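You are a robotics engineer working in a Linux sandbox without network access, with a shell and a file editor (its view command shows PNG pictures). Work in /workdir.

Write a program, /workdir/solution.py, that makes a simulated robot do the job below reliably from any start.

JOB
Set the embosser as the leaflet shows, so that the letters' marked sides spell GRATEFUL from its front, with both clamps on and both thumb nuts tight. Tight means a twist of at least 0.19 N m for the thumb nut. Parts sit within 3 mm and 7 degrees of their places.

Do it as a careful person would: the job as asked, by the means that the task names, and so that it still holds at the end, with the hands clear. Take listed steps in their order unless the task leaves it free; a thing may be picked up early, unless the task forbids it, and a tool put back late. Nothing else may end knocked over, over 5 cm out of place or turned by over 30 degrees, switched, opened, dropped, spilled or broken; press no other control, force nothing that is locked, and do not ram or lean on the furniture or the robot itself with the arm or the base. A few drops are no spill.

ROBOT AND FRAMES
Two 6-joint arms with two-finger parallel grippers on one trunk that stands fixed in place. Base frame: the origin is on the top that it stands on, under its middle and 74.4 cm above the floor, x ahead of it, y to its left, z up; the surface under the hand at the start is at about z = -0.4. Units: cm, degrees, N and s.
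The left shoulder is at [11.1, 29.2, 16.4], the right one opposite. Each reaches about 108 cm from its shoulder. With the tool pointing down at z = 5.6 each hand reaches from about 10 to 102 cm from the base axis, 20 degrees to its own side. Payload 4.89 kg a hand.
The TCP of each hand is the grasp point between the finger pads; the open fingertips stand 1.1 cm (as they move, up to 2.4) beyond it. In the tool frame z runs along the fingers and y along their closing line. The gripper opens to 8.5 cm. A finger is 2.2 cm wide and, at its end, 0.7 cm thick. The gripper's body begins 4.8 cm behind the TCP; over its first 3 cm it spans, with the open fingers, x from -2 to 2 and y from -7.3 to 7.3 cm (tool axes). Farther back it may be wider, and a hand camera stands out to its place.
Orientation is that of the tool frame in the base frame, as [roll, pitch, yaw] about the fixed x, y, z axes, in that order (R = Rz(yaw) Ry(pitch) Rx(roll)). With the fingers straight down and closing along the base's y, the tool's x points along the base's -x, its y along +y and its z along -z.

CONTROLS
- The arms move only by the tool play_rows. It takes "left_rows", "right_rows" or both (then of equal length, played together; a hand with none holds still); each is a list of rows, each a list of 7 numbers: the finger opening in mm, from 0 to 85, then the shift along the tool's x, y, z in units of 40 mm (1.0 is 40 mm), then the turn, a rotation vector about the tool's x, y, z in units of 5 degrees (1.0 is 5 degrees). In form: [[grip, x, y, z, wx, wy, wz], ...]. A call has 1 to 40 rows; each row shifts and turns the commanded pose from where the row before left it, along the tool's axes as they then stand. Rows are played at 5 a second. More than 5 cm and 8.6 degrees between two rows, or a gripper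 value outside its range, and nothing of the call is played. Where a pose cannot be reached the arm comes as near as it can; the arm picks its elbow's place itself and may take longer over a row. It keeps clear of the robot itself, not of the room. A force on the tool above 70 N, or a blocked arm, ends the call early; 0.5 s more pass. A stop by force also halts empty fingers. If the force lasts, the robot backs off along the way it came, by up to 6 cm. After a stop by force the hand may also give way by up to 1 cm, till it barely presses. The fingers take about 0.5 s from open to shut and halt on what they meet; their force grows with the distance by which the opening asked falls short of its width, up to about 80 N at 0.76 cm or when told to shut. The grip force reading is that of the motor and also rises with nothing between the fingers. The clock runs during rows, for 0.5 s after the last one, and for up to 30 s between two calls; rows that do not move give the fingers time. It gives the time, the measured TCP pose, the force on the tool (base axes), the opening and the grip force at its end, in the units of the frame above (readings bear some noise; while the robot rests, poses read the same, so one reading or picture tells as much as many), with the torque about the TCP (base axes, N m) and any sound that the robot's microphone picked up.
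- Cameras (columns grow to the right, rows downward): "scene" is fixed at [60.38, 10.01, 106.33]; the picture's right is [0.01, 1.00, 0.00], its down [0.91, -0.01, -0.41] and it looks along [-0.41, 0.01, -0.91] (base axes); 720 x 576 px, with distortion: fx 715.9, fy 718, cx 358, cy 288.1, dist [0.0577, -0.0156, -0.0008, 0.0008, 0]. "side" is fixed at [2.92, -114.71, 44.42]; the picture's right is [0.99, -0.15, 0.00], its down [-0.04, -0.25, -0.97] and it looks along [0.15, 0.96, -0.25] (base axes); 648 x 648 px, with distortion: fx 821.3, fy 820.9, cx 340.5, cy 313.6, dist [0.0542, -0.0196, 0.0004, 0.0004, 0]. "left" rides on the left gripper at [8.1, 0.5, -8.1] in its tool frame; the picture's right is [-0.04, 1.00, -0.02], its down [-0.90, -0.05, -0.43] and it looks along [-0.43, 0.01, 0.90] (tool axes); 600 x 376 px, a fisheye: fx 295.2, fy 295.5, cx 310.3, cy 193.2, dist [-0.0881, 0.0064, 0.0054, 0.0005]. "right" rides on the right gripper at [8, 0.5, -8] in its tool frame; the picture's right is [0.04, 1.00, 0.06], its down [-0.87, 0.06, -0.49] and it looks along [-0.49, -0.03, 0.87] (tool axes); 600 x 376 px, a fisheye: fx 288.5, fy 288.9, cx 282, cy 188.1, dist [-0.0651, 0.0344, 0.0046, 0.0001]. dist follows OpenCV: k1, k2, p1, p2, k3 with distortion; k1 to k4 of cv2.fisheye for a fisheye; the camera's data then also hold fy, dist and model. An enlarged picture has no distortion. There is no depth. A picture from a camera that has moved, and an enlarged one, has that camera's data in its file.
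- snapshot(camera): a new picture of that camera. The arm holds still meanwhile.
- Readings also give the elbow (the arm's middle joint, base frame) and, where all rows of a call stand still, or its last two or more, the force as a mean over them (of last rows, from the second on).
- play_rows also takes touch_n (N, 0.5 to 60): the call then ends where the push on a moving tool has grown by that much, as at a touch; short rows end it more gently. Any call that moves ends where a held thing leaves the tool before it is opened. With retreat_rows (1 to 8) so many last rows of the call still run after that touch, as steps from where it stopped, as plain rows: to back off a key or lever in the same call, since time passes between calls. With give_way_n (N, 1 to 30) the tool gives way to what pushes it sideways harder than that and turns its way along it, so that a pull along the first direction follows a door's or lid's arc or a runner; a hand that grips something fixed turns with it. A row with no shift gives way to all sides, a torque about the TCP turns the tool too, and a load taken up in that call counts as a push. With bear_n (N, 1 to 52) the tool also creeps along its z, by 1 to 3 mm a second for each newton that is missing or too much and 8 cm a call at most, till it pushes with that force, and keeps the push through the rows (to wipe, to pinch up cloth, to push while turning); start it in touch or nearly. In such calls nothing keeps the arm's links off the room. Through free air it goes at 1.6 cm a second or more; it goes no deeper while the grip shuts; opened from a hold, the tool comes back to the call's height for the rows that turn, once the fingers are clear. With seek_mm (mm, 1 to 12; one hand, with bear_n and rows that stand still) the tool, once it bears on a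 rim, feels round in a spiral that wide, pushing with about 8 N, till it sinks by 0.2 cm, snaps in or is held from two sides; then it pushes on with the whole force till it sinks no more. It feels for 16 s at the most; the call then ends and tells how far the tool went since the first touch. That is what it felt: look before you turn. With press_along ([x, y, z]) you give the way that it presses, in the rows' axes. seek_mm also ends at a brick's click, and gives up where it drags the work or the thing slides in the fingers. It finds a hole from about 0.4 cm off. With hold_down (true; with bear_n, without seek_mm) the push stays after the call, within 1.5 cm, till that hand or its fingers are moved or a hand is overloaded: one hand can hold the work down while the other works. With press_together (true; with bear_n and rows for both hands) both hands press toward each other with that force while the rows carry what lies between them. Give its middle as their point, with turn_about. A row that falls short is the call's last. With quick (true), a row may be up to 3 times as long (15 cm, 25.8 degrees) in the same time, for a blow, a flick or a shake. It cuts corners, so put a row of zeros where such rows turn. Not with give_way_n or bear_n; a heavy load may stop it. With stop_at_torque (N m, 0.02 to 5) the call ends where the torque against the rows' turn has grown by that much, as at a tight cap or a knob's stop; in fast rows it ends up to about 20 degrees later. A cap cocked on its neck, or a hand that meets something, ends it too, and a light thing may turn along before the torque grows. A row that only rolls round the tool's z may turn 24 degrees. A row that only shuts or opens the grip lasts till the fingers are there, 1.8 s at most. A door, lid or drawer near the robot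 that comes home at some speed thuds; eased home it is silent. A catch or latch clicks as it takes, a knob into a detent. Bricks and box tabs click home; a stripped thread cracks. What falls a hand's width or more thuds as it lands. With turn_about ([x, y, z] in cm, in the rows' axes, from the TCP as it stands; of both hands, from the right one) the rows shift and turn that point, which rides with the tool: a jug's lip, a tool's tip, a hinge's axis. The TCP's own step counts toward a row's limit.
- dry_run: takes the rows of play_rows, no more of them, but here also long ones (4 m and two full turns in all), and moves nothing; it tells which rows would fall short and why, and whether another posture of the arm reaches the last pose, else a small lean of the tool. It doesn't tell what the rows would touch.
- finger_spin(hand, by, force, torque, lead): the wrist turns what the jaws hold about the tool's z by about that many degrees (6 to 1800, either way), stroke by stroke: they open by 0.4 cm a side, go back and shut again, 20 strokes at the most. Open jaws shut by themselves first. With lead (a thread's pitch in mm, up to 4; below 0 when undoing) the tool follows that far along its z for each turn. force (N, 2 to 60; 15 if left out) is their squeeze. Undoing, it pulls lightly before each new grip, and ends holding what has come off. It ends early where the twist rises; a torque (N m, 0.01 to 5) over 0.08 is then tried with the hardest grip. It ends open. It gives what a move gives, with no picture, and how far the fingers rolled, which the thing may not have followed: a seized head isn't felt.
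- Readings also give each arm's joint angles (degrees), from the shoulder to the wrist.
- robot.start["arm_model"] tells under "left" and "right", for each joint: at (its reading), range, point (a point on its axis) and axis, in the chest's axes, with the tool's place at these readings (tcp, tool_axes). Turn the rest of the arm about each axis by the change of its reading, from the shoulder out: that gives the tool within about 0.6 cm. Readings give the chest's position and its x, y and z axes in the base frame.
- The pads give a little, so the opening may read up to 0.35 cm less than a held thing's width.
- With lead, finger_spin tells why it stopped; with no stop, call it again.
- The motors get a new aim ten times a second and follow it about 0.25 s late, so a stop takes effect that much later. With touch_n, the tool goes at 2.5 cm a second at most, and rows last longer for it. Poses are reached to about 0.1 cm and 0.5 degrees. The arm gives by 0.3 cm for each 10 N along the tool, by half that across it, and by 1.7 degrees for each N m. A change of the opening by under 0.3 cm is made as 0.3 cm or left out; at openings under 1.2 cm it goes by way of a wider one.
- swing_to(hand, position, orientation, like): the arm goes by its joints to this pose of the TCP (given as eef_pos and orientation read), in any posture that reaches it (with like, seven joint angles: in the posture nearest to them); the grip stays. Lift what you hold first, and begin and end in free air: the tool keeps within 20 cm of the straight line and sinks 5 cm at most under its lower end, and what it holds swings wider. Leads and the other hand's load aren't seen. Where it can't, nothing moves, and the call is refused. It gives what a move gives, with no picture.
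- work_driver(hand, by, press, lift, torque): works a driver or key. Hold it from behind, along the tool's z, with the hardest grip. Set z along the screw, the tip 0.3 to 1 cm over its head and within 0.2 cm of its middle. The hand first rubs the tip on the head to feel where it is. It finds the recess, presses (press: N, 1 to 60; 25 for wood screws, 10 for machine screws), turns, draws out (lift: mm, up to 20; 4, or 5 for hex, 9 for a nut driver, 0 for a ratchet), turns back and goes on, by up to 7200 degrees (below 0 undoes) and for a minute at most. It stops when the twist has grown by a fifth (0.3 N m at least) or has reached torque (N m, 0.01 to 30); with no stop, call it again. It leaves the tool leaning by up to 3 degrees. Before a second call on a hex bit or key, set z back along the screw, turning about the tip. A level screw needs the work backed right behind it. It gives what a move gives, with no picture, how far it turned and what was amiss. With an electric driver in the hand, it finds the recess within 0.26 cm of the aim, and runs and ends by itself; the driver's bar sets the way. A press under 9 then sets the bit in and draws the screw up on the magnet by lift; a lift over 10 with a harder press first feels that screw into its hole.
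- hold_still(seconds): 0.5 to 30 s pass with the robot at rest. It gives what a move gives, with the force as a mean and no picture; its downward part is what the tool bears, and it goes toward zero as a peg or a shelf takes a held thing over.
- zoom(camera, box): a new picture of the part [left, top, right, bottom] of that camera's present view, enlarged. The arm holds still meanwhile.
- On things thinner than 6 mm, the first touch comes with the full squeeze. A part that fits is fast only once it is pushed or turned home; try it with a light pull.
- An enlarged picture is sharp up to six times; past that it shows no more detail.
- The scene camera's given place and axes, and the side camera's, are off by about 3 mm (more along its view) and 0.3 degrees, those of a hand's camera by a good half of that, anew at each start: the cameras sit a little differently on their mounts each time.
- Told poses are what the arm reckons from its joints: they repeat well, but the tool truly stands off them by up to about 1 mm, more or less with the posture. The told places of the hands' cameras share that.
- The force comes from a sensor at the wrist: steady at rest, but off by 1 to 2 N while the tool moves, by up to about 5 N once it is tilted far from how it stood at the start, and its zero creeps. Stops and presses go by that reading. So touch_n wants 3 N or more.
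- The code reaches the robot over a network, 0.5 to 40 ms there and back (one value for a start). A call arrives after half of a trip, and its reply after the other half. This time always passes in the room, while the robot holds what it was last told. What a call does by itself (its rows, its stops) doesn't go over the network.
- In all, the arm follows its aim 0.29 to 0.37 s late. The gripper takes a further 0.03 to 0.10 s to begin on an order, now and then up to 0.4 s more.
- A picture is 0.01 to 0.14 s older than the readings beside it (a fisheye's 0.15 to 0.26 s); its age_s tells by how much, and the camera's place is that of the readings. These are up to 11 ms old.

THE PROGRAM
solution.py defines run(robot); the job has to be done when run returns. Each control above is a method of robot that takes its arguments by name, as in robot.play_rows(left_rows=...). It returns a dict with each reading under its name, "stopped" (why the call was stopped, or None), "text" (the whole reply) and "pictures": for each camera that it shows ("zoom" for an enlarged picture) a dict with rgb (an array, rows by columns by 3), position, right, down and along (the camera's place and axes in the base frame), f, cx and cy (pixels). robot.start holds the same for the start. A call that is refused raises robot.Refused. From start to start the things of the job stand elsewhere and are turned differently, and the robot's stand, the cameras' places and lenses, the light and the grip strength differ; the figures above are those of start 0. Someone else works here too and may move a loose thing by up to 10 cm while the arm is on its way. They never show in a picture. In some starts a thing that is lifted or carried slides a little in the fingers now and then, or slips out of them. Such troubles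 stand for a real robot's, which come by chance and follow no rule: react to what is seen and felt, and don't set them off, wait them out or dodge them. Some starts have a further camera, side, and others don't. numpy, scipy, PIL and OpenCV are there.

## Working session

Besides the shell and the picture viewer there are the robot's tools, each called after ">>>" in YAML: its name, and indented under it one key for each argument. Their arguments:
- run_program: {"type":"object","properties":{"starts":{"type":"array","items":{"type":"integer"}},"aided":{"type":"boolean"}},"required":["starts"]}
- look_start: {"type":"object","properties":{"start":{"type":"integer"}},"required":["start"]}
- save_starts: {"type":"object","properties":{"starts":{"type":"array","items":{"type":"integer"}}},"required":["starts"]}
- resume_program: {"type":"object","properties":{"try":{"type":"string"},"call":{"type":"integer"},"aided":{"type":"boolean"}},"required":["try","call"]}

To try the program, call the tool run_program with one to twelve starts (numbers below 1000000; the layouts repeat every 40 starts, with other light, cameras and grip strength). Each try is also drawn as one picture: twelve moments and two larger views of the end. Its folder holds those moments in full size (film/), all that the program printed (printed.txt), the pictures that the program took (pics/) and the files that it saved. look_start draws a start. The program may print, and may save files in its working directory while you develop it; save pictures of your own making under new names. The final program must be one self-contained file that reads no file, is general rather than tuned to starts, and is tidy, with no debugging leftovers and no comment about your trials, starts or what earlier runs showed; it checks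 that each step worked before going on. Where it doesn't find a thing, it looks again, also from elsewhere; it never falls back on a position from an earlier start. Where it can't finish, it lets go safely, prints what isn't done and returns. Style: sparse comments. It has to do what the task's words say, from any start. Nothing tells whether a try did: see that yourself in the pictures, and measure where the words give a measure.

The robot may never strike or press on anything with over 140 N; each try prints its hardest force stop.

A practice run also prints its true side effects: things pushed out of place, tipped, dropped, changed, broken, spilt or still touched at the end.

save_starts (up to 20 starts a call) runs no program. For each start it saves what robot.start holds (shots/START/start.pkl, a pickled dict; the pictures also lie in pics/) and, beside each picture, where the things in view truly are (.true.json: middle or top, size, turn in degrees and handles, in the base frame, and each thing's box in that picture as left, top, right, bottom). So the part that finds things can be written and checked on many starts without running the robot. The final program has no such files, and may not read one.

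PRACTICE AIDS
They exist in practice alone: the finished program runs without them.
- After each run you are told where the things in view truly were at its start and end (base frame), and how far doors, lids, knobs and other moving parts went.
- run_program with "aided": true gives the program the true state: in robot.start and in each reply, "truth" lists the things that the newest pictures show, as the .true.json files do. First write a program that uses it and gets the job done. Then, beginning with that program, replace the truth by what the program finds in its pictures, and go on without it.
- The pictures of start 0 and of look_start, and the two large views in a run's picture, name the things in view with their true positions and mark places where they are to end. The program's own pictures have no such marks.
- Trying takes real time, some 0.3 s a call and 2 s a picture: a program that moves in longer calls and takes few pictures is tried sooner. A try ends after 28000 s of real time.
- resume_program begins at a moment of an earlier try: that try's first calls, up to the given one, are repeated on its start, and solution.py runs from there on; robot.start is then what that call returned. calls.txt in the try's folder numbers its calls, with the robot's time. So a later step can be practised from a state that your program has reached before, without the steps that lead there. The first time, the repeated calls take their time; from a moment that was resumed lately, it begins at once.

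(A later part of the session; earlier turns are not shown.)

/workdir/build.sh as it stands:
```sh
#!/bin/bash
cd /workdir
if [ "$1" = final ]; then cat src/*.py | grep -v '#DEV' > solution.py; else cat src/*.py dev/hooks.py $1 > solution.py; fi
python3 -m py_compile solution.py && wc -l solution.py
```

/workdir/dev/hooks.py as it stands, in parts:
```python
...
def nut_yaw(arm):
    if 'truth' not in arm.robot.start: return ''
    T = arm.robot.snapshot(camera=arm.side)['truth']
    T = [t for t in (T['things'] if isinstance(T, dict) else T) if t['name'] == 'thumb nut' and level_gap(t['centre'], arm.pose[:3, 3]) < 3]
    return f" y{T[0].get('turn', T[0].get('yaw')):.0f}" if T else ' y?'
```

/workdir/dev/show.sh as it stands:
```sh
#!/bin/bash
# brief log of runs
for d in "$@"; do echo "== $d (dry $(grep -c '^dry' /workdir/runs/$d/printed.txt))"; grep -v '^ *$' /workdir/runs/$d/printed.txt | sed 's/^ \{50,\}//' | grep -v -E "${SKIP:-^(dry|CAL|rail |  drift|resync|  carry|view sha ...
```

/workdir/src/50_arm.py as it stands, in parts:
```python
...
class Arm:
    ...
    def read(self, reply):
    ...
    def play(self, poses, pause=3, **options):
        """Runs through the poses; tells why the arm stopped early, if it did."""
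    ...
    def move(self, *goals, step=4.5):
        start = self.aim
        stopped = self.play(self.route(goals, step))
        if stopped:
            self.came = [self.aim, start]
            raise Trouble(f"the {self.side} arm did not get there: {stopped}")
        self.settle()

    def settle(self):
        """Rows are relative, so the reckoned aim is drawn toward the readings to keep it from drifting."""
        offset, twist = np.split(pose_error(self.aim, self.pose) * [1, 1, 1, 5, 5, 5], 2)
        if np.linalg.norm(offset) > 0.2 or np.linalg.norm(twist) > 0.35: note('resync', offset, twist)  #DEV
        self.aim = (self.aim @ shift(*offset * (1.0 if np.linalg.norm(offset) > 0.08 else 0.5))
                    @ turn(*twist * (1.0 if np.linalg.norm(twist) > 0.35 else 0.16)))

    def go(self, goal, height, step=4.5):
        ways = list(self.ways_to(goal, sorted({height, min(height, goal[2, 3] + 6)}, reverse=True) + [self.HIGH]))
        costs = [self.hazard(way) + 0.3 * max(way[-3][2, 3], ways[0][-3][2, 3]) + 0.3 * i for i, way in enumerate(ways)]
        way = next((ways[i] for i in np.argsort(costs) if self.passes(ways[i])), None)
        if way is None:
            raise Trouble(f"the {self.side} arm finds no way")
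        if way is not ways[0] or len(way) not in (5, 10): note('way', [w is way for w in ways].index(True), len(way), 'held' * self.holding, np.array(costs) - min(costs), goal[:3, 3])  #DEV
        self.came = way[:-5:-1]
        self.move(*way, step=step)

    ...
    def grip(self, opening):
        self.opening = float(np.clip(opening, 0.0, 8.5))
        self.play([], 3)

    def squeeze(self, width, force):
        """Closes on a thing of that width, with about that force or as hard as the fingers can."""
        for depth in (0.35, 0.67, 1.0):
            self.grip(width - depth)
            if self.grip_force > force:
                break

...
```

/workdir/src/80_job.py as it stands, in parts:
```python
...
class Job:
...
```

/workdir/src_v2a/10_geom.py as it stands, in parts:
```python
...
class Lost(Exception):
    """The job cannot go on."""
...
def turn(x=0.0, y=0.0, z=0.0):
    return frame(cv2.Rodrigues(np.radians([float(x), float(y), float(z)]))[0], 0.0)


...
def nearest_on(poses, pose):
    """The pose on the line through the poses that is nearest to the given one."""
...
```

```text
truly, at the start (base frame, cm): letter g stamp middle [28.4, 28.1, 1.5], turned 37.0 degrees; letter r stamp middle [28.0, 32.2, 1.5], turned -174.0 degrees; letter a stamp middle [22.9, 25.7, 1.5], turned -2.0 degrees; letter t stamp middle [13.0, -18.8, 1.4], turned 55.0 degrees; letter e stamp middle [31.6, 39.4, 1.5], turned -31.0 degrees; letter f stamp middle [32.4, 29.0, 1.5], turned -134.0 degrees; letter u stamp middle [25.4, 38.4, 1.5], turned 156.0 degrees; letter l stamp middle [21.3, 37.5, 1.5], turned 178.0 degrees; end clamp middle [17.8, -17.9, 1.2], turned -108.0 degrees; end clamp middle [24.3, -15.9, 1.2], turned 82.0 degrees; thumb nut middle [11.5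, -13.2, 0.8], turned -34.0 degrees; thumb nut middle [14.6, -24.4, 0.8], turned -62.0 degrees; leaflet middle [58.3, -6.6, 12.0], turned -84.0 degrees; bead jar middle [50.3, 25.2, 4.7], turned -154.0 degrees; bead jar middle [60.3, -41.5, 4.7], turned 72.0 degrees; letter p stamp middle [32.0, 33.4, 1.4], turned -76.0 degrees
truly, at the end (base frame, cm): letter g stamp middle [22.5, 11.8, 1.0], turned -89.0 degrees; letter r stamp middle [28.0, 32.2, 1.5], turned -174.0 degrees; letter a stamp middle [22.9, 25.7, 1.5], turned -2.0 degrees; letter t stamp middle [13.0, -18.8, 1.4], turned 55.0 degrees; letter e stamp middle [31.6, 39.4, 1.5], turned -31.0 degrees; letter f stamp middle [32.4, 29.0, 1.5], turned -134.0 degrees; letter u stamp middle [25.4, 38.4, 1.5], turned 156.0 degrees; letter l stamp middle [21.3, 37.5, 1.5], turned 178.0 degrees; end clamp middle [17.8, -17.9, 1.2], turned -108.0 degrees; end clamp middle [34.8, 9.9, 2.4], turned -94.0 degrees; thumb nut middle [11.5, -13.2, 0.8], turned -34.0 degrees; thumb nut middle [14.6, -24.4, 0.8], turned -62.0 degrees
                                                                                                                                                                                                                                                                                                                                                                                                                                                                                                                                                                                                                                                                                                                                                                                                                                                                                                                                                                                                                                                                                                                                                                                                                                                                                                                                               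                                                                                                                                                                                                                                                                                                                                                                                                                                                                                                                                                                                                                                                                                                                                                                                                                                                                                                                                                                                                                                                                     MISSING ['letter G', 'letter R', 'letter A', 'letter T', 'letter E', 'letter F', 'letter U', 'letter L', 'right clamp', 'left thumb nut', 'right thumb nut'] troubles 1 cpu 259

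start 16: the program ran to its end; ended at 795 s after 560 calls; force stops 0; side effects: none; picture: runs/029_start16/film.png
truly, at the start (base frame, cm): letter g stamp middle [20.6, 19.3, 1.5], turned 34.0 degrees; letter r stamp middle [19.9, 23.2, 1.5], turned 86.0 degrees; letter a stamp middle [16.2, 19.3, 1.5], turned 51.0 degrees; letter t stamp middle [21.9, -31.0, 1.5], turned -47.0 degrees; letter e stamp middle [27.2, 29.0, 1.5], turned 73.0 degrees; letter f stamp middle [26.5, 17.4, 1.5], turned -81.0 degrees; letter u stamp middle [20.5, 30.0, 1.5], turned 166.0 degrees; letter l stamp middle [15.7, 30.4, 1.5], turned 46.0 degrees; end clamp middle [26.4, -30.3, 1.3], turned 114.0 degrees; end clamp middle [31.2, -31.9, 1.3], turned 67.0 degrees; thumb nut middle [20.0, -26.0, 0.8], turned -140.0 degrees; thumb nut middle [21.8, -35.6, 0.8], turned 79.0 degrees; pen pot middle [51.4, -54.9, 4.6], turned -76.0 degrees; leaflet middle [52.9, -15.6, 12.9], turned -88.0 degrees; bead jar middle [40.7, 19.3, 4.7], turned 129.0 degrees; new plate middle [32.8, -56.3, 2.0], turned -88.0 degrees
truly, at the end (base frame, cm): letter g stamp middle [30.2, 0.5, 2.7], turned -88.0 degrees; letter r stamp middle [19.9, 23.2, 1.5], turned 86.0 degrees; letter a stamp middle [16.2, 19.3, 1.5], turned 51.0 degrees; letter t stamp middle [21.9, -31.0, 1.5], turned -47.0 degrees; letter e stamp middle [27.2, 29.0, 1.5], turned 73.0 degrees; letter f stamp middle [26.5, 17.4, 1.5], turned -81.0 degrees; letter u stamp middle [20.5, 30.0, 1.5], turned 166.0 degrees; letter l stamp middle [15.7, 30.4, 1.5], turned 46.0 degrees; end clamp middle [30.1, 4.2, 2.5], turned -88.0 degrees; end clamp middle [31.2, -31.9, 1.3], turned 67.0 degrees; thumb nut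 middle [20.0, -26.0, 0.8], turned -140.0 degrees; thumb nut middle [21.8, -35.6, 0.8], turned 79.0 degrees
                                                                                                                                                                                                                                                                                                                                                                                                                                                                                                                                                                                                                                                                                                                                                                                                                                                                                                                                                                                                                                                                                                                                                                                                                                                                                                                                                                                                                                                                                                                                                                                                                                                                                                                                                                                                                                                                                                                                                                                                                                                                                                                                                                                                                                                                                                                                                                                    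                                            MISSING ['letter R', 'letter A', 'letter T', 'letter E', 'letter F', 'letter U', 'letter L', 'right clamp', 'left thumb nut', 'right thumb nut'] troubles 2 cpu 141

start 35: the program ran to its end; ended at 2019 s after 2105 calls; force stops 0; side effects: none; picture: runs/029_start35/film.png
truly, at the start (base frame, cm): letter g stamp middle [25.5, 24.3, 1.6], turned 105.0 degrees; letter r stamp middle [24.7, 27.8, 1.6], turned 160.0 degrees; letter a stamp middle [19.2, 22.8, 1.6], turned 59.0 degrees; letter t stamp middle [15.8, -31.5, 1.5], turned -102.0 degrees; letter e stamp middle [29.1, 35.2, 1.6], turned -141.0 degrees; letter f stamp middle [30.3, 23.4, 1.6], turned -72.0 degrees; letter u stamp middle [24.8, 35.1, 1.6], turned -134.0 degrees; letter l stamp middle [17.4, 33.3, 1.6], turned 45.0 degrees; end clamp middle [21.1, -30.3, 1.3], turned -126.0 degrees; end clamp middle [25.7, -27.5, 1.3], turned 104.0 degrees; thumb nut middle [14.2, -25.6, 0.8], turned 98.0 degrees; thumb nut middle [18.1, -36.1, 0.8], turned -93.0 degrees; leaflet middle [52.5, 5.0, 12.8], turned -99.0 degrees; letter p stamp middle [28.9, 29.6, 1.5], turned -84.0 degrees; clamp tray middle [21.1, -29.4, 0.3], turned -81.0 degrees; new plate middle [35.9, -54.2, 2.0], turned -87.0 degrees
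truly, at the end (base frame, cm): letter g stamp middle [31.8, 2.5, 2.8], turned -87.0 degrees; letter r stamp middle [10.5, 19.3, 0.7], turned 90.0 degrees; letter a stamp middle [19.2, 22.8, 1.6], turned 59.0 degrees; letter t stamp middle [15.8, -31.5, 1.5], turned -102.0 degrees; letter e stamp middle [29.1, 35.2, 1.6], turned -141.0 degrees; letter f stamp middle [30.3, 23.4, 1.6], turned -72.0 degrees; letter u stamp middle [24.8, 35.1, 1.6], turned -134.0 degrees; letter l stamp middle [17.4, 33.3, 1.6], turned 45.0 degrees; end clamp middle [31.6, 6.2, 2.6], turned -87.0 degrees; end clamp middle [23.7, -1.7, 0.9], turned 102.0 degrees; thumb nut middle [14.2, -25.6, 0.8], turned 98.0 degrees; thumb nut middle [18.1, -36.1, 0.8], turned -93.0 degrees
                                                                                                                                                                                                                                                                                                                                                                                                                                                                                                                                                                                                                                                                                                                                                                                                                                                                                                                                                                                                                                                                                                                                                                                                                                                                                                                                                                                                                                                                                                                                                                                                                                                                                             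                                                                                                                                                                                                                                                                                                                                                                                                                                                                                                                                                                                                                                                                                                                                  MISSING ['letter R', 'letter A', 'letter T', 'letter E', 'letter F', 'letter U', 'letter L', 'right clamp', 'left thumb nut', 'right thumb nut'] troubles 14 cpu 333

start 1: the program ran to its end; ended at 702 s after 728 calls; force stops 0; side effects: type t was dropped, not set down; picture: runs/029_start1/film.png
truly, at the start (base frame, cm): letter g stamp middle [38.2, 27.9, 1.0], turned 13.0 degrees; letter r stamp middle [38.7, 34.3, 1.0], turned 5.0 degrees; letter a stamp middle [31.6, 29.1, 1.0], turned 156.0 degrees; letter t stamp middle [13.6, -19.0, 1.0], turned -156.0 degrees; letter e stamp middle [43.7, 38.9, 1.0], turned 17.0 degrees; letter f stamp middle [43.2, 27.9, 1.0], turned 37.0 degrees; letter u stamp middle [39.8, 40.3, 1.0], turned 106.0 degrees; letter l stamp middle [34.3, 38.5, 1.0], turned 89.0 degrees; end clamp middle [18.9, -19.8, 0.7], turned -141.0 degrees; end clamp middle [24.8, -21.5, 0.7], turned 85.0 degrees; thumb nut middle [15.5, -14.2, 0.2], turned 32.0 degrees; thumb nut middle [13.5, -24.5, 0.2], turned -50.0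 degrees; leaflet middle [58.1, -5.2, 13.3], turned -94.0 degrees; pen pot middle [51.6, 52.5, 4.1], turned -142.0 degrees; letter p stamp middle [43.3, 32.8, 1.0], turned -99.0 degrees; type tray middle [38.2, 33.6, -0.3], turned -99.0 degrees
truly, at the end (base frame, cm): letter g stamp middle [33.7, 8.9, 2.2], turned -98.0 degrees; letter r stamp middle [33.3, 7.1, 2.2], turned -99.0 degrees; letter a stamp middle [33.1, 5.2, 2.2], turned -99.0 degrees; letter t stamp middle [10.7, -22.2, 0.9], turned -10.0 degrees; letter e stamp middle [43.7, 39.0, 1.0], turned 17.0 degrees; letter f stamp middle [43.2, 27.9, 1.0], turned 37.0 degrees; letter u stamp middle [39.8, 40.3, 1.0], turned 106.0 degrees; letter l stamp middle [34.3, 38.5, 1.0], turned 89.0 degrees; end clamp middle [18.8, -19.8, 0.7], turned -141.0 degrees; end clamp middle [34.2, 12.6, 2.0], turned -98.0 degrees; thumb nut middle [15.5, -14.2, 0.2], turned 32.0 degrees; thumb nut middle [13.5, -24.5, 0.2], turned -50.0 degrees; clamp tray middle [18.8, -19.8, -0.3], turned -100.0 degrees; new band middle [20.3, -46.7, 1.3], turned -99.0 degrees; parts rest middle [23.2, -47.1, 0.0], turned -99.0 degrees; new plate middle [26.2, -47.6, 1.4], turned -99.0 degrees
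                                                                                                                                                                                                                                                                                                                                                                                                                                                                                                                                                                                                                                                                                                                                                                                                                                                                                                                                                                                                                                                                                                                                                                                                                                                                                                                                                                                                                                                                                                                                                                                                                                                                                                                                                                                                                                                                                                                                                                                                                                                                                                                                                                                                                                                                                                                                                                                                                                                       MISSING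 ['letter T', 'letter E', 'letter F', 'letter U', 'letter L', 'right clamp', 'left thumb nut', 'right thumb nut'] troubles 17 cpu 100
```

```bash
cd /workdir && sed -i "s/'held' \* self.holding/'held' * int(self.holding)/" src/50_arm.py; for s in 2 30 38 5; do echo "s$s"; grep -E '\[0\.[0-9]+ s' runs/029_start$s/printed.txt | sed 's/resync.*//; s/ stop//g; s/N y/ y/g; s/\[0\./[/g' | tr -d '\n' | cut -c1-900; echo; done; export SKIP='^(dry|CAL|rail |  drift|resync|  carry|view share|  side|  grip|stock|  close|  held|  down|SEAT|    ease|The emb|  eased|\.|\[|TURN|RAIL|MISS|spots|way|Not done)'; W=140 N=22 dev/show.sh 029_start{0,16,1}
```

```text
s2
[12 22d 18 y-176][12 52d 14 y2]......[12 24d 22 y54][40 slip 72d 54 y-17]..........[12 18d 22 y-108][40 slip 72d 42 y-116][12 1d 54 y-117][38 1d 54 y-118][12 1d 54 y-118][38 1d 55 y-118][12 4d 55 y-118][38 1d 55 y-118]....[12 43d 20 y77][40 17d 42 y67][12 0d 53 y66][40 8d 54 y54][12 3d 43 y54][40 12d 40 y54]

s30
.[12 79d 22 y-42][40 9d 42 y-45][12 7d 42 y-47][40 25d 34 y-55][12 0d 44 y-56][40 3d 55 y-62][12 52d 20 y32][40 14d 55 y16][12 1d 42 y22][40 9d 42 y19][12 1d 43 y24][40 9d 33 y20]

s38
.[12 70d 31 y-83][40 slip 80d 29 y-93][12 1d 30 y-93][38 29d 30 y-98][12 0d 31 y-98][38 slip 80d 30 y-98][12 1d 31 y-98][36 slip 80d 30 y-98][12 0d 30 y-98][34 28d 31 y-98][12 2d 31 y-98][34 slip 80d 31 y-99][12 0d 31 y-99][32 28d 30 y-99]...............[12 56d 24 y78][40 slip 80d 31 y75][12 1d 31 y75][38 37d 31 y75][12 1d 30 y75][38 7d 31 y75][12 1d 30 y75][38 5d 30 y75]

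s5
......[12 79d 25 y-30][40 19d 43 y-49][12 0d 42 y-50][40 10d 43 y-54][12 6d 44 y-60][40 2d 43 y-65][12 81d 21 y-58].[12 61d 21 y14].............[12 37d 27 y-22][40 19d 42 y-43][12 3d 42 y-40][40 2d 42 y-37][12 2d 42 y-37][40 2d 43 y-37]

== 029_start0 (dry 1)
PLAN left clamp left [3.35, 0.0, 3.57] lean 0.0 0.0 open 0.9 cost -0.03 0.062 [34.91, 11.31, 1.3] [0.0, 0.0, 1.0]
PLAN letter G right [0.3, -0.0, 3.57] lean 0.0 0.0 open 0.9 cost -0.283 -0.119 [34.58, 6.21, 1.3] [0.0, 0.0, 1.0]
letter G: TEST DROP
lying G 0.25 0.25 0.25 0.25 0.13 0.12 | 0.59/1@27.7,27.7 0.59/1@27.7,27.7 0.62/1@27.7,27.7 0.62/1@27.7,27.7 0.49/2@27.9,27.7 0.38/0@27.9,27.
lying G 0.23 0.23 0.23 0.23 0.16 0.15 | 0.62/1@27.7,27.7 0.62/1@27.7,27.7 0.57/1@27.7,27.7 0.57/1@27.7,27.7 0.48/2@27.9,27.8 0.35/0@27.9,27.
FOUND G 0.624 [27.73, 27.66, 0.93] [-1.0, 0.01, -0.01] 0.293
DETOUR letter G left [-2.0, -0.0, 2.46] lean -30.003 60.512 open 0.9 cost 0.202 2.402 [23.1, 11.89, -0.33] [0.0, 0.0, 1.0]
  set down [-0.09, 0.02, -0.02, 0.04, 0.0, -0.04] [0.0, 3.2, 0.2]
lying G 0.28 0.27 0.2 0.2 0.2 0.19 | 0.73/2@23.0,11.7 0.62/0@23.0,11.7 0.46/1@23.3,11.7 0.45/1@23.3,11.7 0.46/1@23.3,11.7 0.45/1@23.3,11.7
lying G 0.32 0.25 0.19 0.19 0.18 0.18 | 0.72/2@23.1,11.7 0.57/0@23.1,11.7 0.38/1@23.0,11.5 0.36/1@23.0,11.5 0.32/1@23.0,11.5 0.32/1@23.0,11.
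FOUND G 0.722 [23.06, 11.68, 0.96] [-0.0, -0.01, -1.0] -0.053
DETOUR letter G left [-1.94, 0.0, 0.21] lean 60.001 -29.998 open 0.9 cost -0.302 8.157 [41.7, 38.75, 0.62] [-1.0, 0.0, 0.0]
  set down [0.09, -0.06, -0.04, -0.0, -0.06, -0.01] [0.1, 1.7, -0.8]
lying G 0.25 0.25 0.25 0.25 0.11 0.09 | 0.69/1@41.8,40.0 0.60/1@41.8,40.0 0.69/1@41.8,40.0 0.60/1@41.8,39.9 0.29/0@42.0,40.0 0.37/2@41.9,39.
lying G 0.25 0.25 0.23 0.23 0.16 0.15 | 0.62/1@41.8,39.9 0.62/1@41.8,39.9 0.52/1@41.8,39.9 0.52/1@41.8,39.9 0.33/0@41.8,39.7 0.40/2@41.8,39.
FOUND G 0.624 [41.8, 39.92, 0.58] [-1.0, -0.02, 0.01] -0.063
DETOUR letter G left [-1.99, 0.0, 2.48] lean -30.014 59.685 open 0.9 cost -0.082 1.856 [22.2, 11.59, -0.33] [0.0, 0.0, 1.0]
  set down [0.03, -0.08, 0.19, -0.01, -0.02, -0.03] [-0.2, 3.8, 1.2]
lying G 0.29 0.27 0.2 0.2 0.2 0.2 | 0.76/2@22.2,11.6 0.61/0@22.2,11.6 0.43/1@22.4,11.6 0.43/1@22.4,11.6 0.43/1@22.4,11.6 0.42/1@22.4,11.6
lying G 0.3 0.25 0.19 0.18 0.18 0.18 | 0.64/2@22.2,11.6 0.53/0@22.2,11.6 0.35/1@22.2,11.4 0.35/1@22.2,11.4 0.30/1@22.1,11.4 0.30/1@22.2,11.5
FOUND G 0.637 [22.19, 11.64, 0.94] [0.0, -0.0, -1.0] -0.073
DETOUR letter G left [-1.94, 0.0, 0.21] lean 60.0 -30.154 open 0.9 cost -0.353 8.11 [41.7, 39.05, 0.62] [-1.0, 0.0, 0.0]
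== 029_start16 (dry 8)
PLAN left clamp left [3.39, 0.0, 3.57] lean 0.0 0.0 open 0.9 cost -0.016 5.186 [30.09, 5.68, 1.39] [0.0, 0.0, 1.0]
left clamp: TEST DROP
PLAN left clamp left [3.54, 0.0, 3.57] lean 0.0 0.0 open 0.9 cost 0.09 4.374 [30.09, 5.68, 1.39] [0.0, 0.0, 1.0]
PLAN letter G right [0.3, 0.0, 3.57] lean 0.0 0.0 open 0.6 cost 0.021 0.142 [30.24, 0.53, 1.39] [0.0, 0.0, 1.0]
letter G: TEST DROP
lying G 0.15 0.15 0.15 0.15 0.09 0.08 | 0.38/1@39.2,-0.8 0.38/1@39.2,-0.8 0.38/1@39.2,-0.8 0.38/1@39.2,-0.8 0.28/2@39.1,-0.4 0.20/0@38.8,-0.
lying G 0.15 0.15 0.15 0.15 0.09 0.08 | 0.38/1@39.2,-0.8 0.38/1@39.2,-0.8 0.38/1@39.2,-0.8 0.38/1@39.2,-0.8 0.28/2@39.1,-0.4 0.20/0@38.7,-0.
lying G 0.13 0.13 0.11 0.11 0.07 0.06 | 0.27/1@13.3,33.3 0.27/1@13.3,33.4 0.29/1@13.1,33.4 0.29/1@13.1,33.4 0.30/2@12.9,34.1 0.28/2@14.9,34.
lying G 0.12 0.11 0.11 0.11 0.1 0.1 | 0.30/1@15.7,-33.5 0.29/1@15.7,-33.5 0.28/1@15.7,-33.4 0.27/1@15.7,-33.4 0.24/1@15.8,-24.9 0.27/1@15.8,
lying G |
lying G |
lying G 0.21 0.2 0.2 0.19 0.09 0.08 | 0.54/1@39.4,-1.1 0.54/1@39.4,-1.1 0.56/1@39.4,-1.0 0.56/1@39.4,-1.0 0.23/2@39.6,-0.9 0.20/0@39.5,-0.9
lying G 0.28 0.28 0.28 0.27 0.17 0.17 | 0.61/1@39.4,-1.1 0.66/1@39.4,-1.1 0.62/1@39.4,-1.1 0.61/1@39.4,-1.1 0.45/2@39.3,-0.7 0.31/0@39.3,-0.
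FOUND G 0.659 [39.36, -1.11, 0.6] [0.0, 1.0, 0.02] -0.111
DETOUR letter G right [0.0, 1.96, 2.52] lean -30.001 58.897 open 0.9 cost -0.422 6.513 [18.7, -10.96, -0.26] [0.0, 0.0, 1.0]
  set down [-0.04, 0.02, -0.04, 0.02, 0.03, 0.03] [0.8, -2.1, 0.4]
PLAN letter G left [0.3, 0.0, 3.57] lean 0.0 0.0 open 0.9 cost -0.451 -0.371 [30.24, 0.53, 1.39] [0.0, 0.0, 1.0]
Stopped: test over
== 029_start1 (dry 103)
PLAN left clamp left [3.45, 0.0, 3.57] lean 0.0 0.0 open 0.9 cost -0.118 -0.019 [34.55, 13.97, 0.87] [0.0, 0.0, 1.0]
STOP stopped in row 4 (left hand): the held thing left the tool; the commanded pose is now the measured one [-0.04, -0.04, 0.0, 0.02, -0.06,
left clamp: the left arm did not get there: stopped in row 4 (left hand): the held thing left the tool; the commanded pose is now the measur
PLAN left clamp left [3.45, 0.0, 3.57] lean 0.0 0.0 open 0.9 cost -0.118 -0.02 [34.55, 13.97, 0.87] [0.0, 0.0, 1.0]
PLAN letter G left [0.3, -0.0, 3.57] lean 0.0 0.0 open 0.9 cost -0.451 -0.289 [33.76, 8.78, 0.87] [0.0, 0.0, 1.0]
letter G: TEST DROP
lying G 0.25 0.24 0.24 0.24 0.15 0.14 | 0.62/1@35.3,26.1 0.61/1@35.3,26.1 0.59/1@35.3,26.1 0.60/1@35.3,26.1 0.38/0@35.6,26.2 0.52/2@35.6,26.
lying G 0.27 0.27 0.25 0.25 0.16 0.16 | 0.61/1@35.3,26.1 0.61/1@35.3,26.1 0.55/1@35.3,26.1 0.55/1@35.3,26.1 0.49/2@35.5,26.1 0.36/0@35.5,26.
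FOUND G 0.608 [35.32, 26.09, 0.69] [-1.0, -0.0, 0.02] 0.485
DETOUR letter G right [-2.42, 0.0, 2.56] lean -30.0 58.906 open 0.9 cost 0.358 2.341 [12.78, 21.55, -0.81] [0.0, 0.0, 1.0]
  set down [0.0, -0.06, 0.2, 0.02, -0.08, -0.02] [-2.6, -0.3, -0.6]
lying G 0.28 0.25 0.19 0.19 0.19 0.19 | 0.66/2@12.6,21.7 0.55/0@12.6,21.7 0.38/1@12.8,21.6 0.36/1@12.8,21.6 0.39/1@12.8,21.6 0.39/1@12.8,21.
lying G 0.27 0.25 0.16 0.16 0.15 0.15 | 0.55/2@12.6,21.7 0.48/0@12.6,21.7 0.33/1@12.8,21.6 0.33/1@12.8,21.6 0.31/1@12.8,21.6 0.30/1@12.8,21.
FOUND G 0.55 [12.6, 21.69, 0.53] [0.01, -0.02, -1.0] -0.059
DETOUR letter G left [-0.0, -1.54, -0.15] lean -30.004 58.819 open 0.9 cost -0.032 8.436 [17.27, 3.46, 0.15] [0.0, -1.0, 0.0]
  set down [-0.03, -0.02, -0.04, 0.02, -0.02, -0.02] [0.9, -1.0, 1.9]
lying G 0.28 0.28 0.26 0.26 0.14 0.11 | 0.69/1@16.0,4.1 0.70/1@16.0,4.1 0.67/1@16.1,4.0 0.68/1@16.0,4.0 0.48/2@16.4,3.8 0.31/0@16.4,3.8
lying G 0.29 0.29 0.29 0.28 0.15 0.14 | 0.65/1@16.1,4.1 0.66/1@16.1,4.1 0.64/1@16.1,4.1 0.62/1@16.1,4.1 0.34/0@16.4,3.8 0.44/2@15.8,4.1
FOUND G 0.656 [16.06, 4.06, 0.19] [-1.0, 0.0, 0.03] -0.03
DETOUR letter G left [-1.88, -0.0, 2.57] lean -30.0 58.106 open 0.9 cost -0.094 2.036 [14.58, 12.25, -0.81] [0.0, 0.0, 1.0]
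  set down [0.05, -0.04, 0.17, -0.03, -0.02, -0.02] [1.3, 0.6, 2.2]
PLAN letter G left [0.3, -0.0, 3.57] lean 0.0 0.0 open 0.9 cost -0.451 1.911 [33.76, 8.78, 0.87] [0.0, 0.0, 1.0]
```

```bash
cd /workdir && cat > /tmp/tq.py <<'E'
_slots = list_slots
def list_slots(): return [s for s in _slots() if s.name.startswith('left')]
_stroke = Job.stroke
LAST = {}
def stroke(arm, arc, width, force, twist):
    LAST.update(arm=arm, arc=arc, width=width)
    return _stroke(arm, arc, width, force, twist)
Job.stroke = staticmethod(stroke)
_release = Job.release
def release(self, arm):
    if not self.bench.slots[-1].tight: return _release(self, arm)
    arc, width, R = LAST['arc'], LAST['width'], arm.robot
    def tq(n=5):
        v = [R.hold_still(seconds=0.5)[arm.side + '_ft_torque'][2] for _ in range(n)]
        return np.mean(v), np.std(v)
    mid = arc[len(arc) // 2]
    def regrip(pose, sq):
        arm.grip(width + 0.6); arm.settle(); arm.move(pose)
        if sq: arm.grip(width - sq)
    def steps(label, d, n):
        print('\n' + label, end=' ')
        for i in range(n):
            arm.play([arm.aim @ turn(z=d)], 0); m, s = tq(4)
            print(f'{nut_yaw(arm)[2:]}:{100 * (m - zero):.0f}~{100 * s:.0f}', end=' ')
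    print('\nFINAL', nut_yaw(arm), end='')
    regrip(mid, 0); zero = tq()[0]
    for _ in range(2):
        regrip(arc[-1], 1.0); arm.play(list(arc[::-1][1:6]), 0)
    print(' undone', nut_yaw(arm), end='')
    while not _stroke(arm, arc, width, 18, 0.12): pass
    y = nut_yaw(arm)
    regrip(mid, 1.0); arm.play([mid @ turn(z=-24)], 0)
    steps('FWD', 3, 16)
    regrip(mid, 0)
    for t in (0.25, 0.4):
        r = R.finger_spin(hand=arm.side, by=120, force=20, torque=t, lead=1); arm.read(r); arm.aim = arm.pose
        print('\nSPIN', t, nut_yaw(arm), [l[:230] for l in r['text'].split('\n') if not l.startswith(('left_', 'right_', 'chest', 'time')) and 'allow' not in l], end='')
        regrip(mid, 0)
    for _ in range(3):
        regrip(arc[0], 0); arm.squeeze(width, 30)
        r = R.play_rows(**{arm.side + '_rows': [[10 * arm.opening, 0, 0, 0, 0, 0, 4.7]] * 3}, stop_at_torque=0.5); arm.read(r); arm.aim = nearest_on(list(arc), arm.pose)
        print('\nFAST' * (_ == 0), bool(r['stopped']), nut_yaw(arm), 'crack' in r['text'], end='')
    print()
    _release(self, arm)
    self.bench.slots[-1].tight = False
    raise Lost('test over')
Job.release = release
E
./build.sh /tmp/tq.py; export SKIP='^(dry|CAL|rail |  drift|resync|  carry|view share|  side|  grip|stock|  close|  held|  down|SEAT|    ease|The emb|  eased|\.|\[|TURN|RAIL|MISS|spots|way|Not done|lying|STOP)'; W=135 N=70 dev/show.sh 029_start1 | tail -n +18 | uniq -c | head -14;  W=135 N=44 dev/show.sh 029_start35
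```

```text
1981 solution.py
      1 PLAN letter A left [0.3, 0.0, 3.57] lean 0.0 0.0 open 0.9 cost -0.498 -0.091 [33.19, 5.01, 0.87] [0.0, 0.0, 1.0]
      1 letter A: TEST DROP
      1 PLAN letter A left [0.15, 0.0, 3.57] lean 0.0 0.0 open 0.9 cost -0.586 -0.47 [33.19, 5.01, 0.87] [0.0, 0.0, 1.0]
      1 PLAN letter T left [0.45, 0.0, 3.57] lean 0.0 0.0 open 0.9 cost -0.182 -0.1 [32.91, 3.15, 0.87] [0.0, 0.0, 1.0]
      1 letter T: TEST DROP
      1 FOUND T 0.567 [10.73, -22.33, 1.0] [-0.95, 0.24, -0.21] 0.59
     13 letter T: the left arm finds no way
      1 Stopped: too many tries at the letter T
      1 Stopped: the left arm finds no way
== 029_start35 (dry 717)
PLAN left clamp left [3.39, 0.0, 3.57] lean 0.0 0.0 open 0.9 cost -0.062 0.07 [31.49, 7.71, 1.38] [0.0, 0.0, 1.0]
left clamp: TEST DROP
PLAN left clamp left [3.09, 0.0, 3.57] lean 0.0 0.0 open 0.9 cost 0.008 0.123 [31.49, 7.71, 1.38] [0.0, 0.0, 1.0]
PLAN letter G right [0.3, 0.0, 3.57] lean 0.0 0.0 open 0.9 cost -0.451 -0.321 [31.77, 2.55, 1.38] [0.0, 0.0, 1.0]
PLAN letter R right [0.45, 0.0, 3.57] lean 0.0 0.0 open 0.9 cost -0.239 -0.141 [31.88, 0.7, 1.38] [0.0, 0.0, 1.0]
letter R: TEST DROP
FOUND R 0.6 [26.26, -2.11, 0.69] [-0.01, -1.0, 0.04] -0.033
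DETOUR letter R right [0.0, -2.82, 0.76] lean 15.013 12.943 open 0.6 cost 1.081 7.889 [11.55, 19.26, 0.67] [0.0, -1.0, 0.0]
  set down [0.13, -0.04, -0.04, 0.05, 0.03, 0.01] [-0.9, 0.2, 1.9]
GAP [3.83, -2.71, -1.53, -0.05, -0.09, -0.88] ['time: 467.2', 'left hand out of reach, approached as far as the arm can: row 9 (row 9: 
letter R: the left arm did not get there: it fell short
GAP [3.74, -2.34, 0.6, -0.01, -0.11, -1.12] ['time: 605.9', 'left hand out of reach, approached as far as the arm can: row 7 (row 7: jo
letter R: the left arm did not get there: it fell short
GAP [3.8, -2.43, 0.57, -0.06, -0.11, -1.08] ['time: 748.8', 'left hand out of reach, approached as far as the arm can: row 7 (row 7: jo
letter R: the left arm did not get there: it fell short
GAP [3.8, -2.44, 0.43, 0.0, -0.11, -1.06] ['time: 889.4', 'left hand out of reach, approached as far as the arm can: row 7 (row 7: join
letter R: the left arm did not get there: it fell short
GAP [4.14, -3.04, -1.78, 0.01, -0.18, -0.63] ['time: 1028.0', 'left hand out of reach, approached as far as the arm can: row 9 (row 9: 
letter R: the left arm did not get there: it fell short
GAP [4.13, -3.08, -1.71, 0.0, -0.14, -0.61] ['time: 1168.2', 'left hand out of reach, approached as far as the arm can: row 10 (row 10:
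letter R: the left arm did not get there: it fell short
GAP [3.83, -2.63, -1.36, -0.09, -0.07, -0.88] ['time: 1307.6', 'left hand out of reach, approached as far as the arm can: row 9 (row 9:
letter R: the left arm did not get there: it fell short
GAP [3.63, -2.35, 0.34, 0.05, -0.11, -1.12] ['time: 1448.2', 'left hand out of reach, approached as far as the arm can: row 7 (row 7: j
letter R: the left arm did not get there: it fell short
GAP [3.74, -2.36, 0.54, -0.01, -0.13, -1.1] ['time: 1589.3', 'left hand out of reach, approached as far as the arm can: row 7 (row 7: j
letter R: the left arm did not get there: it fell short
GAP [3.69, -2.43, 0.47, -0.0, -0.17, -1.04] ['time: 1729.1', 'left hand out of reach, approached as far as the arm can: row 7 (row 7: j
letter R: the left arm did not get there: it fell short
GAP [3.64, -2.21, 0.53, 0.02, -0.07, -1.16] ['time: 1867.5', 'left hand out of reach, approached as far as the arm can: row 7 (row 7: j
letter R: the left arm did not get there: it fell short
GAP [4.0, -2.94, -1.69, -0.03, -0.14, -0.67] ['time: 2006.6', 'left hand out of reach, approached as far as the arm can: row 10 (row 10
letter R: the left arm did not get there: it fell short
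Stopped: too many tries at the letter R
```

>>> run_program:
  starts: [38,3,5,30,37]
  aided: true

```text
start 38: the program ran to its end; ended at 1215 s after 689 calls; force stops 1, the hardest at 71 N; side effects: none; picture: runs/030_start38/film.png
truly, at the start (base frame, cm): letter g stamp middle [33.8, 64.5, 1.7], turned 76.0 degrees; letter r stamp middle [32.6, 70.9, 1.7], turned -62.0 degrees; letter a stamp middle [28.4, 64.4, 1.7], turned 99.0 degrees; letter t stamp middle [13.3, 23.2, 1.7], turned -165.0 degrees; letter e stamp middle [35.4, 75.5, 1.7], turned 176.0 degrees; letter f stamp middle [38.6, 64.4, 1.7], turned -176.0 degrees; letter u stamp middle [31.1, 75.4, 1.7], turned 66.0 degrees; letter l stamp middle [27.7, 75.0, 1.7], turned -69.0 degrees; end clamp middle [17.8, 20.8, 1.5], turned 144.0 degrees; end clamp middle [23.1, 19.2, 1.5], turned 78.0 degrees; thumb nut middle [17.3, 28.8, 1.0], turned -174.0 degrees; thumb nut middle [11.4, 18.5, 1.0], turned -155.0 degrees; leather bracelet middle [17.4, 109.5, 3.9], turned -99.0 degrees; bead jar middle [64.8, -3.8, 5.0], turned -39.0 degrees; cap nut middle [30.6, 107.8, 0.6], turned -75.0 degrees; leather bracelet middle [18.1, 114.2, 3.9], turned -99.0 degrees
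truly, at the end (base frame, cm): letter g stamp middle [33.8, 64.5, 1.7], turned 76.0 degrees; letter r stamp middle [32.6, 70.9, 1.7], turned -62.0 degrees; letter a stamp middle [28.4, 64.4, 1.7], turned 99.0 degrees; letter t stamp middle [13.3, 23.2, 1.7], turned -165.0 degrees; letter e stamp middle [35.4, 75.5, 1.7], turned 176.0 degrees; letter f stamp middle [38.6, 64.4, 1.7], turned -176.0 degrees; letter u stamp middle [31.1, 75.4, 1.7], turned 66.0 degrees; letter l stamp middle [27.7, 75.0, 1.7], turned -69.0 degrees; end clamp middle [17.8, 20.8, 1.5], turned 144.0 degrees; end clamp middle [39.3, 50.6, 2.6], turned -99.0 degrees; thumb nut middle [17.3, 28.8, 1.0], turned -174.0 degrees; thumb nut middle [39.5, 52.0, 3.1], turned -107.0 degrees
                                                                                                                                                                                                                                                                                                                                                                                                                                                                                                                                                                                                                                                                                                                                                                                                                                                                                                                                                                                                                                                                                                                                                                                                                                                                                                                                                                                                                                                                                                                                                                                                                                                                                            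                                                                                                                                                                                                                                                                                                                                                                                                                                                                                                                                                                                                                                                                                                                                                                                                                                                           MISSING ['left thumb nut'] troubles 1 cpu 19

start 3: the program ran to its end; ended at 775 s after 469 calls; force stops 0; side effects: none; picture: runs/030_start3/film.png
truly, at the start (base frame, cm): letter g stamp middle [32.4, 23.3, 1.2], turned 68.0 degrees; letter r stamp middle [29.5, 29.0, 1.2], turned 125.0 degrees; letter a stamp middle [29.6, 21.0, 1.2], turned 68.0 degrees; letter t stamp middle [18.8, -29.8, 1.2], turned 14.0 degrees; letter e stamp middle [32.9, 34.9, 1.2], turned 1.0 degrees; letter f stamp middle [37.2, 24.9, 1.2], turned 120.0 degrees; letter u stamp middle [26.8, 33.5, 1.2], turned -40.0 degrees; letter l stamp middle [22.8, 30.6, 1.2], turned 98.0 degrees; end clamp middle [24.5, -29.0, 1.0], turned 106.0 degrees; end clamp middle [31.1, -29.7, 1.0], turned 143.0 degrees; thumb nut middle [19.5, -25.3, 0.5], turned 73.0 degrees; thumb nut middle [19.9, -36.0, 0.5], turned 74.0 degrees; bead jar middle [55.2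, -36.3, 4.4], turned -42.0 degrees; leaflet middle [58.4, 2.3, 13.0], turned -108.0 degrees; bead jar middle [44.5, 38.0, 4.4], turned -174.0 degrees; letter p stamp middle [34.7, 30.4, 1.1], turned -59.0 degrees
truly, at the end (base frame, cm): letter g stamp middle [32.4, 23.3, 1.2], turned 68.0 degrees; letter r stamp middle [29.5, 29.0, 1.2], turned 125.0 degrees; letter a stamp middle [29.6, 21.0, 1.2], turned 68.0 degrees; letter t stamp middle [18.8, -29.8, 1.2], turned 14.0 degrees; letter e stamp middle [32.9, 34.9, 1.2], turned 1.0 degrees; letter f stamp middle [37.2, 24.9, 1.2], turned 120.0 degrees; letter u stamp middle [26.8, 33.5, 1.2], turned -40.0 degrees; letter l stamp middle [22.8, 30.6, 1.2], turned 98.0 degrees; end clamp middle [33.9, 5.6, 2.1], turned -101.0 degrees; end clamp middle [31.1, -29.7, 1.0], turned 143.0 degrees; thumb nut middle [34.2, 7.0, 2.5], turned -144.0 degrees; thumb nut middle [19.9, -36.0, 0.5], turned 74.0 degrees
                                                                                                                                                                                                                                                                                                                                                                                                                                                                                                                                                                                                                                                                                                                                                                                                                                                                                                                                                                                                                                                                                                                                                                                                                                                                                                                                                                                                                                                                           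                                                                                                                                                                                                                                                                                                                                                                                                                                                                                                                                                                                                                                                                                                                                                                                                                                                                                                                                                                                                                                                                            MISSING ['left thumb nut'] troubles 0 cpu 19

start 5: the program ran to its end; ended at 687 s after 462 calls; force stops 0; side effects: none; picture: runs/030_start5/film.png
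truly, at the start (base frame, cm): letter g stamp middle [27.3, 33.0, 1.1], turned -16.0 degrees; letter r stamp middle [26.8, 37.2, 1.1], turned 16.0 degrees; letter a stamp middle [22.4, 31.7, 1.1], turned -110.0 degrees; letter t stamp middle [8.2, -21.5, 1.1], turned 20.0 degrees; letter e stamp middle [32.2, 43.4, 1.1], turned -128.0 degrees; letter f stamp middle [32.7, 32.0, 1.1], turned -165.0 degrees; letter u stamp middle [26.8, 44.2, 1.1], turned -6.0 degrees; letter l stamp middle [20.2, 42.9, 1.1], turned -37.0 degrees; end clamp middle [13.1, -21.9, 0.9], turned 128.0 degrees; end clamp middle [17.1, -24.7, 0.9], turned 63.0 degrees; thumb nut middle [9.4, -15.7, 0.4], turned -18.0 degrees; thumb nut middle [6.8, -25.2, 0.4], turned -109.0 degrees; leaflet middle [41.8, 2.4, 11.9], turned -87.0 degrees; display bar middle [13.9, 72.5, 1.6], turned -91.0 degrees; leaflet middle [39.7, 96.6, 11.9], turned -114.0 degrees; cap nut middle [3.9, 74.9, 0.1], turned -36.0 degrees
truly, at the end (base frame, cm): letter g stamp middle [27.3, 33.0, 1.1], turned -16.0 degrees; letter r stamp middle [26.8, 37.2, 1.1], turned 16.0 degrees; letter a stamp middle [22.4, 31.7, 1.1], turned -110.0 degrees; letter t stamp middle [8.2, -21.5, 1.1], turned 20.0 degrees; letter e stamp middle [32.2, 43.4, 1.1], turned -128.0 degrees; letter f stamp middle [32.7, 32.0, 1.1], turned -165.0 degrees; letter u stamp middle [26.8, 44.2, 1.1], turned -6.0 degrees; letter l stamp middle [20.2, 42.9, 1.1], turned -37.0 degrees; end clamp middle [13.1, -21.9, 0.9], turned 128.0 degrees; end clamp middle [24.6, 13.4, 2.0], turned -88.0 degrees; thumb nut middle [24.6, 14.7, 2.4], turned -59.0 degrees; thumb nut middle [6.8, -25.2, 0.4], turned -109.0 degrees
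                                                                                                                                                                                                                                                                                                                                                                                                                                                                                                                                                                                                                                                                                                                                                                                                                                                                                                                                                                                                                                                                                                                                                                                                                                                                                                                                                                                                                                                                                                                                                                                                                                                                                                                                                                                                                                                                                                                                                                                                                                                                                                                                                                                                                                                                                                                                                                                                                                                                                                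                                                       MISSING ['left thumb nut'] troubles 0 cpu 16

start 30: the program ran to its end; ended at 671 s after 446 calls; force stops 0; side effects: none; picture: runs/030_start30/film.png
truly, at the start (base frame, cm): letter g stamp middle [17.2, 5.9, 1.7], turned -7.0 degrees; letter r stamp middle [17.2, 11.7, 1.7], turned -37.0 degrees; letter a stamp middle [12.5, 6.1, 1.7], turned -40.0 degrees; letter t stamp middle [30.4, -34.3, 1.7], turned -2.0 degrees; letter e stamp middle [22.1, 16.0, 1.7], turned -1.0 degrees; letter f stamp middle [22.4, 5.3, 1.7], turned -58.0 degrees; letter u stamp middle [17.2, 16.7, 1.7], turned -49.0 degrees; letter l stamp middle [11.2, 17.7, 1.7], turned -31.0 degrees; end clamp middle [34.7, -32.2, 1.5], turned -114.0 degrees; end clamp middle [41.0, -33.4, 1.5], turned -119.0 degrees; thumb nut middle [27.8, -29.1, 1.0], turned 135.0 degrees; thumb nut middle [30.6, -39.9, 1.0], turned 115.0 degrees; leaflet middle [55.0, -5.2, 13.7], turned -86.0 degrees; bead jar middle [56.6, -42.0, 4.9], turned -173.0 degrees; new plate middle [37.1, -57.4, 2.2], turned -86.0 degrees; letter p stamp middle [21.4, 11.4, 1.7], turned -89.0 degrees
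truly, at the end (base frame, cm): letter g stamp middle [17.2, 5.9, 1.7], turned -7.0 degrees; letter r stamp middle [17.2, 11.7, 1.7], turned -37.0 degrees; letter a stamp middle [12.5, 6.1, 1.7], turned -40.0 degrees; letter t stamp middle [30.4, -34.3, 1.7], turned -2.0 degrees; letter e stamp middle [22.1, 16.0, 1.7], turned -1.0 degrees; letter f stamp middle [22.4, 5.3, 1.7], turned -58.0 degrees; letter u stamp middle [17.2, 16.7, 1.7], turned -49.0 degrees; letter l stamp middle [11.2, 17.7, 1.7], turned -31.0 degrees; end clamp middle [34.7, -32.2, 1.5], turned -114.0 degrees; end clamp middle [31.8, 3.1, 2.7], turned -87.0 degrees; thumb nut middle [31.7, 4.6, 3.2], turned -67.0 degrees; thumb nut middle [30.6, -39.9, 1.0], turned 115.0 degrees
                                                                                                                                                                                                                                                                                                                                                                                                                                                                                                                                                                                                                                                                                                                                                                                                                                                                                                                                                                                                                                                                                                                                                                                                                                                                                                                                                                                                                                                                                                                                                                                                                                                                                                 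                                                                                                                                                                                                                                                                                                                                                                                                                                                                                                                                                                                                                                                                                                                                                                                                                                                      MISSING ['left thumb nut'] troubles 0 cpu 17

start 37: the program ran to its end; ended at 1485 s after 1135 calls; force stops 0; side effects: none; picture: runs/030_start37/film.png
truly, at the start (base frame, cm): letter g stamp middle [19.1, 16.6, 1.2], turned -149.0 degrees; letter r stamp middle [19.5, 21.9, 1.2], turned -27.0 degrees; letter a stamp middle [14.2, 19.6, 1.2], turned -109.0 degrees; letter t stamp middle [31.2, -22.0, 1.2], turned 22.0 degrees; letter e stamp middle [25.3, 27.6, 1.2], turned 4.0 degrees; letter f stamp middle [23.6, 18.0, 1.2], turned 17.0 degrees; letter u stamp middle [21.6, 27.3, 1.2], turned -96.0 degrees; letter l stamp middle [15.6, 29.5, 1.2], turned 2.0 degrees; end clamp middle [35.5, -21.3, 1.0], turned 127.0 degrees; end clamp middle [40.1, -18.7, 1.0], turned 129.0 degrees; thumb nut middle [28.0, -17.8, 0.5], turned 26.0 degrees; thumb nut middle [32.6, -27.7, 0.5], turned -115.0 degrees; leaflet middle [46.9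, 17.0, 12.2], turned -96.0 degrees; clamp tray middle [34.8, -20.4, 0.0], turned -72.0 degrees; letter p stamp middle [24.2, 22.0, 1.3], turned -99.0 degrees; bead jar middle [43.6, 55.7, 4.6], turned 149.0 degrees
truly, at the end (base frame, cm): letter g stamp middle [19.1, 16.6, 1.2], turned -149.0 degrees; letter r stamp middle [19.5, 21.9, 1.2], turned -27.0 degrees; letter a stamp middle [14.2, 19.6, 1.2], turned -109.0 degrees; letter t stamp middle [31.2, -22.0, 1.2], turned 22.0 degrees; letter e stamp middle [25.3, 27.6, 1.2], turned 4.0 degrees; letter f stamp middle [23.6, 18.0, 1.2], turned 17.0 degrees; letter u stamp middle [21.6, 27.3, 1.2], turned -96.0 degrees; letter l stamp middle [15.6, 29.5, 1.2], turned 2.0 degrees; end clamp middle [33.3, -17.4, 1.0], turned 123.0 degrees; end clamp middle [32.4, 14.0, 3.2], turned -94.0 degrees; thumb nut middle [28.1, -17.8, 0.5], turned 26.0 degrees; thumb nut middle [32.6, -27.7, 0.5], turned -115.0 degrees
                                                                                                                                                                                                                                                                                                                                                                                                                                                                                                                                                                                                                                                                                                                                                                                                                                                                                                                                                                                                                                                                                                                                                                                                                                                                                                                                                                                                                                                                     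                                                                                                                                                                                                                                                                                                                                                                                                                                                                                                                                                                                                                                                                                                                                                                                                                                                                                                                                                                                                                                                                   MISSING ['left clamp', 'left thumb nut'] troubles 14 cpu 90
```

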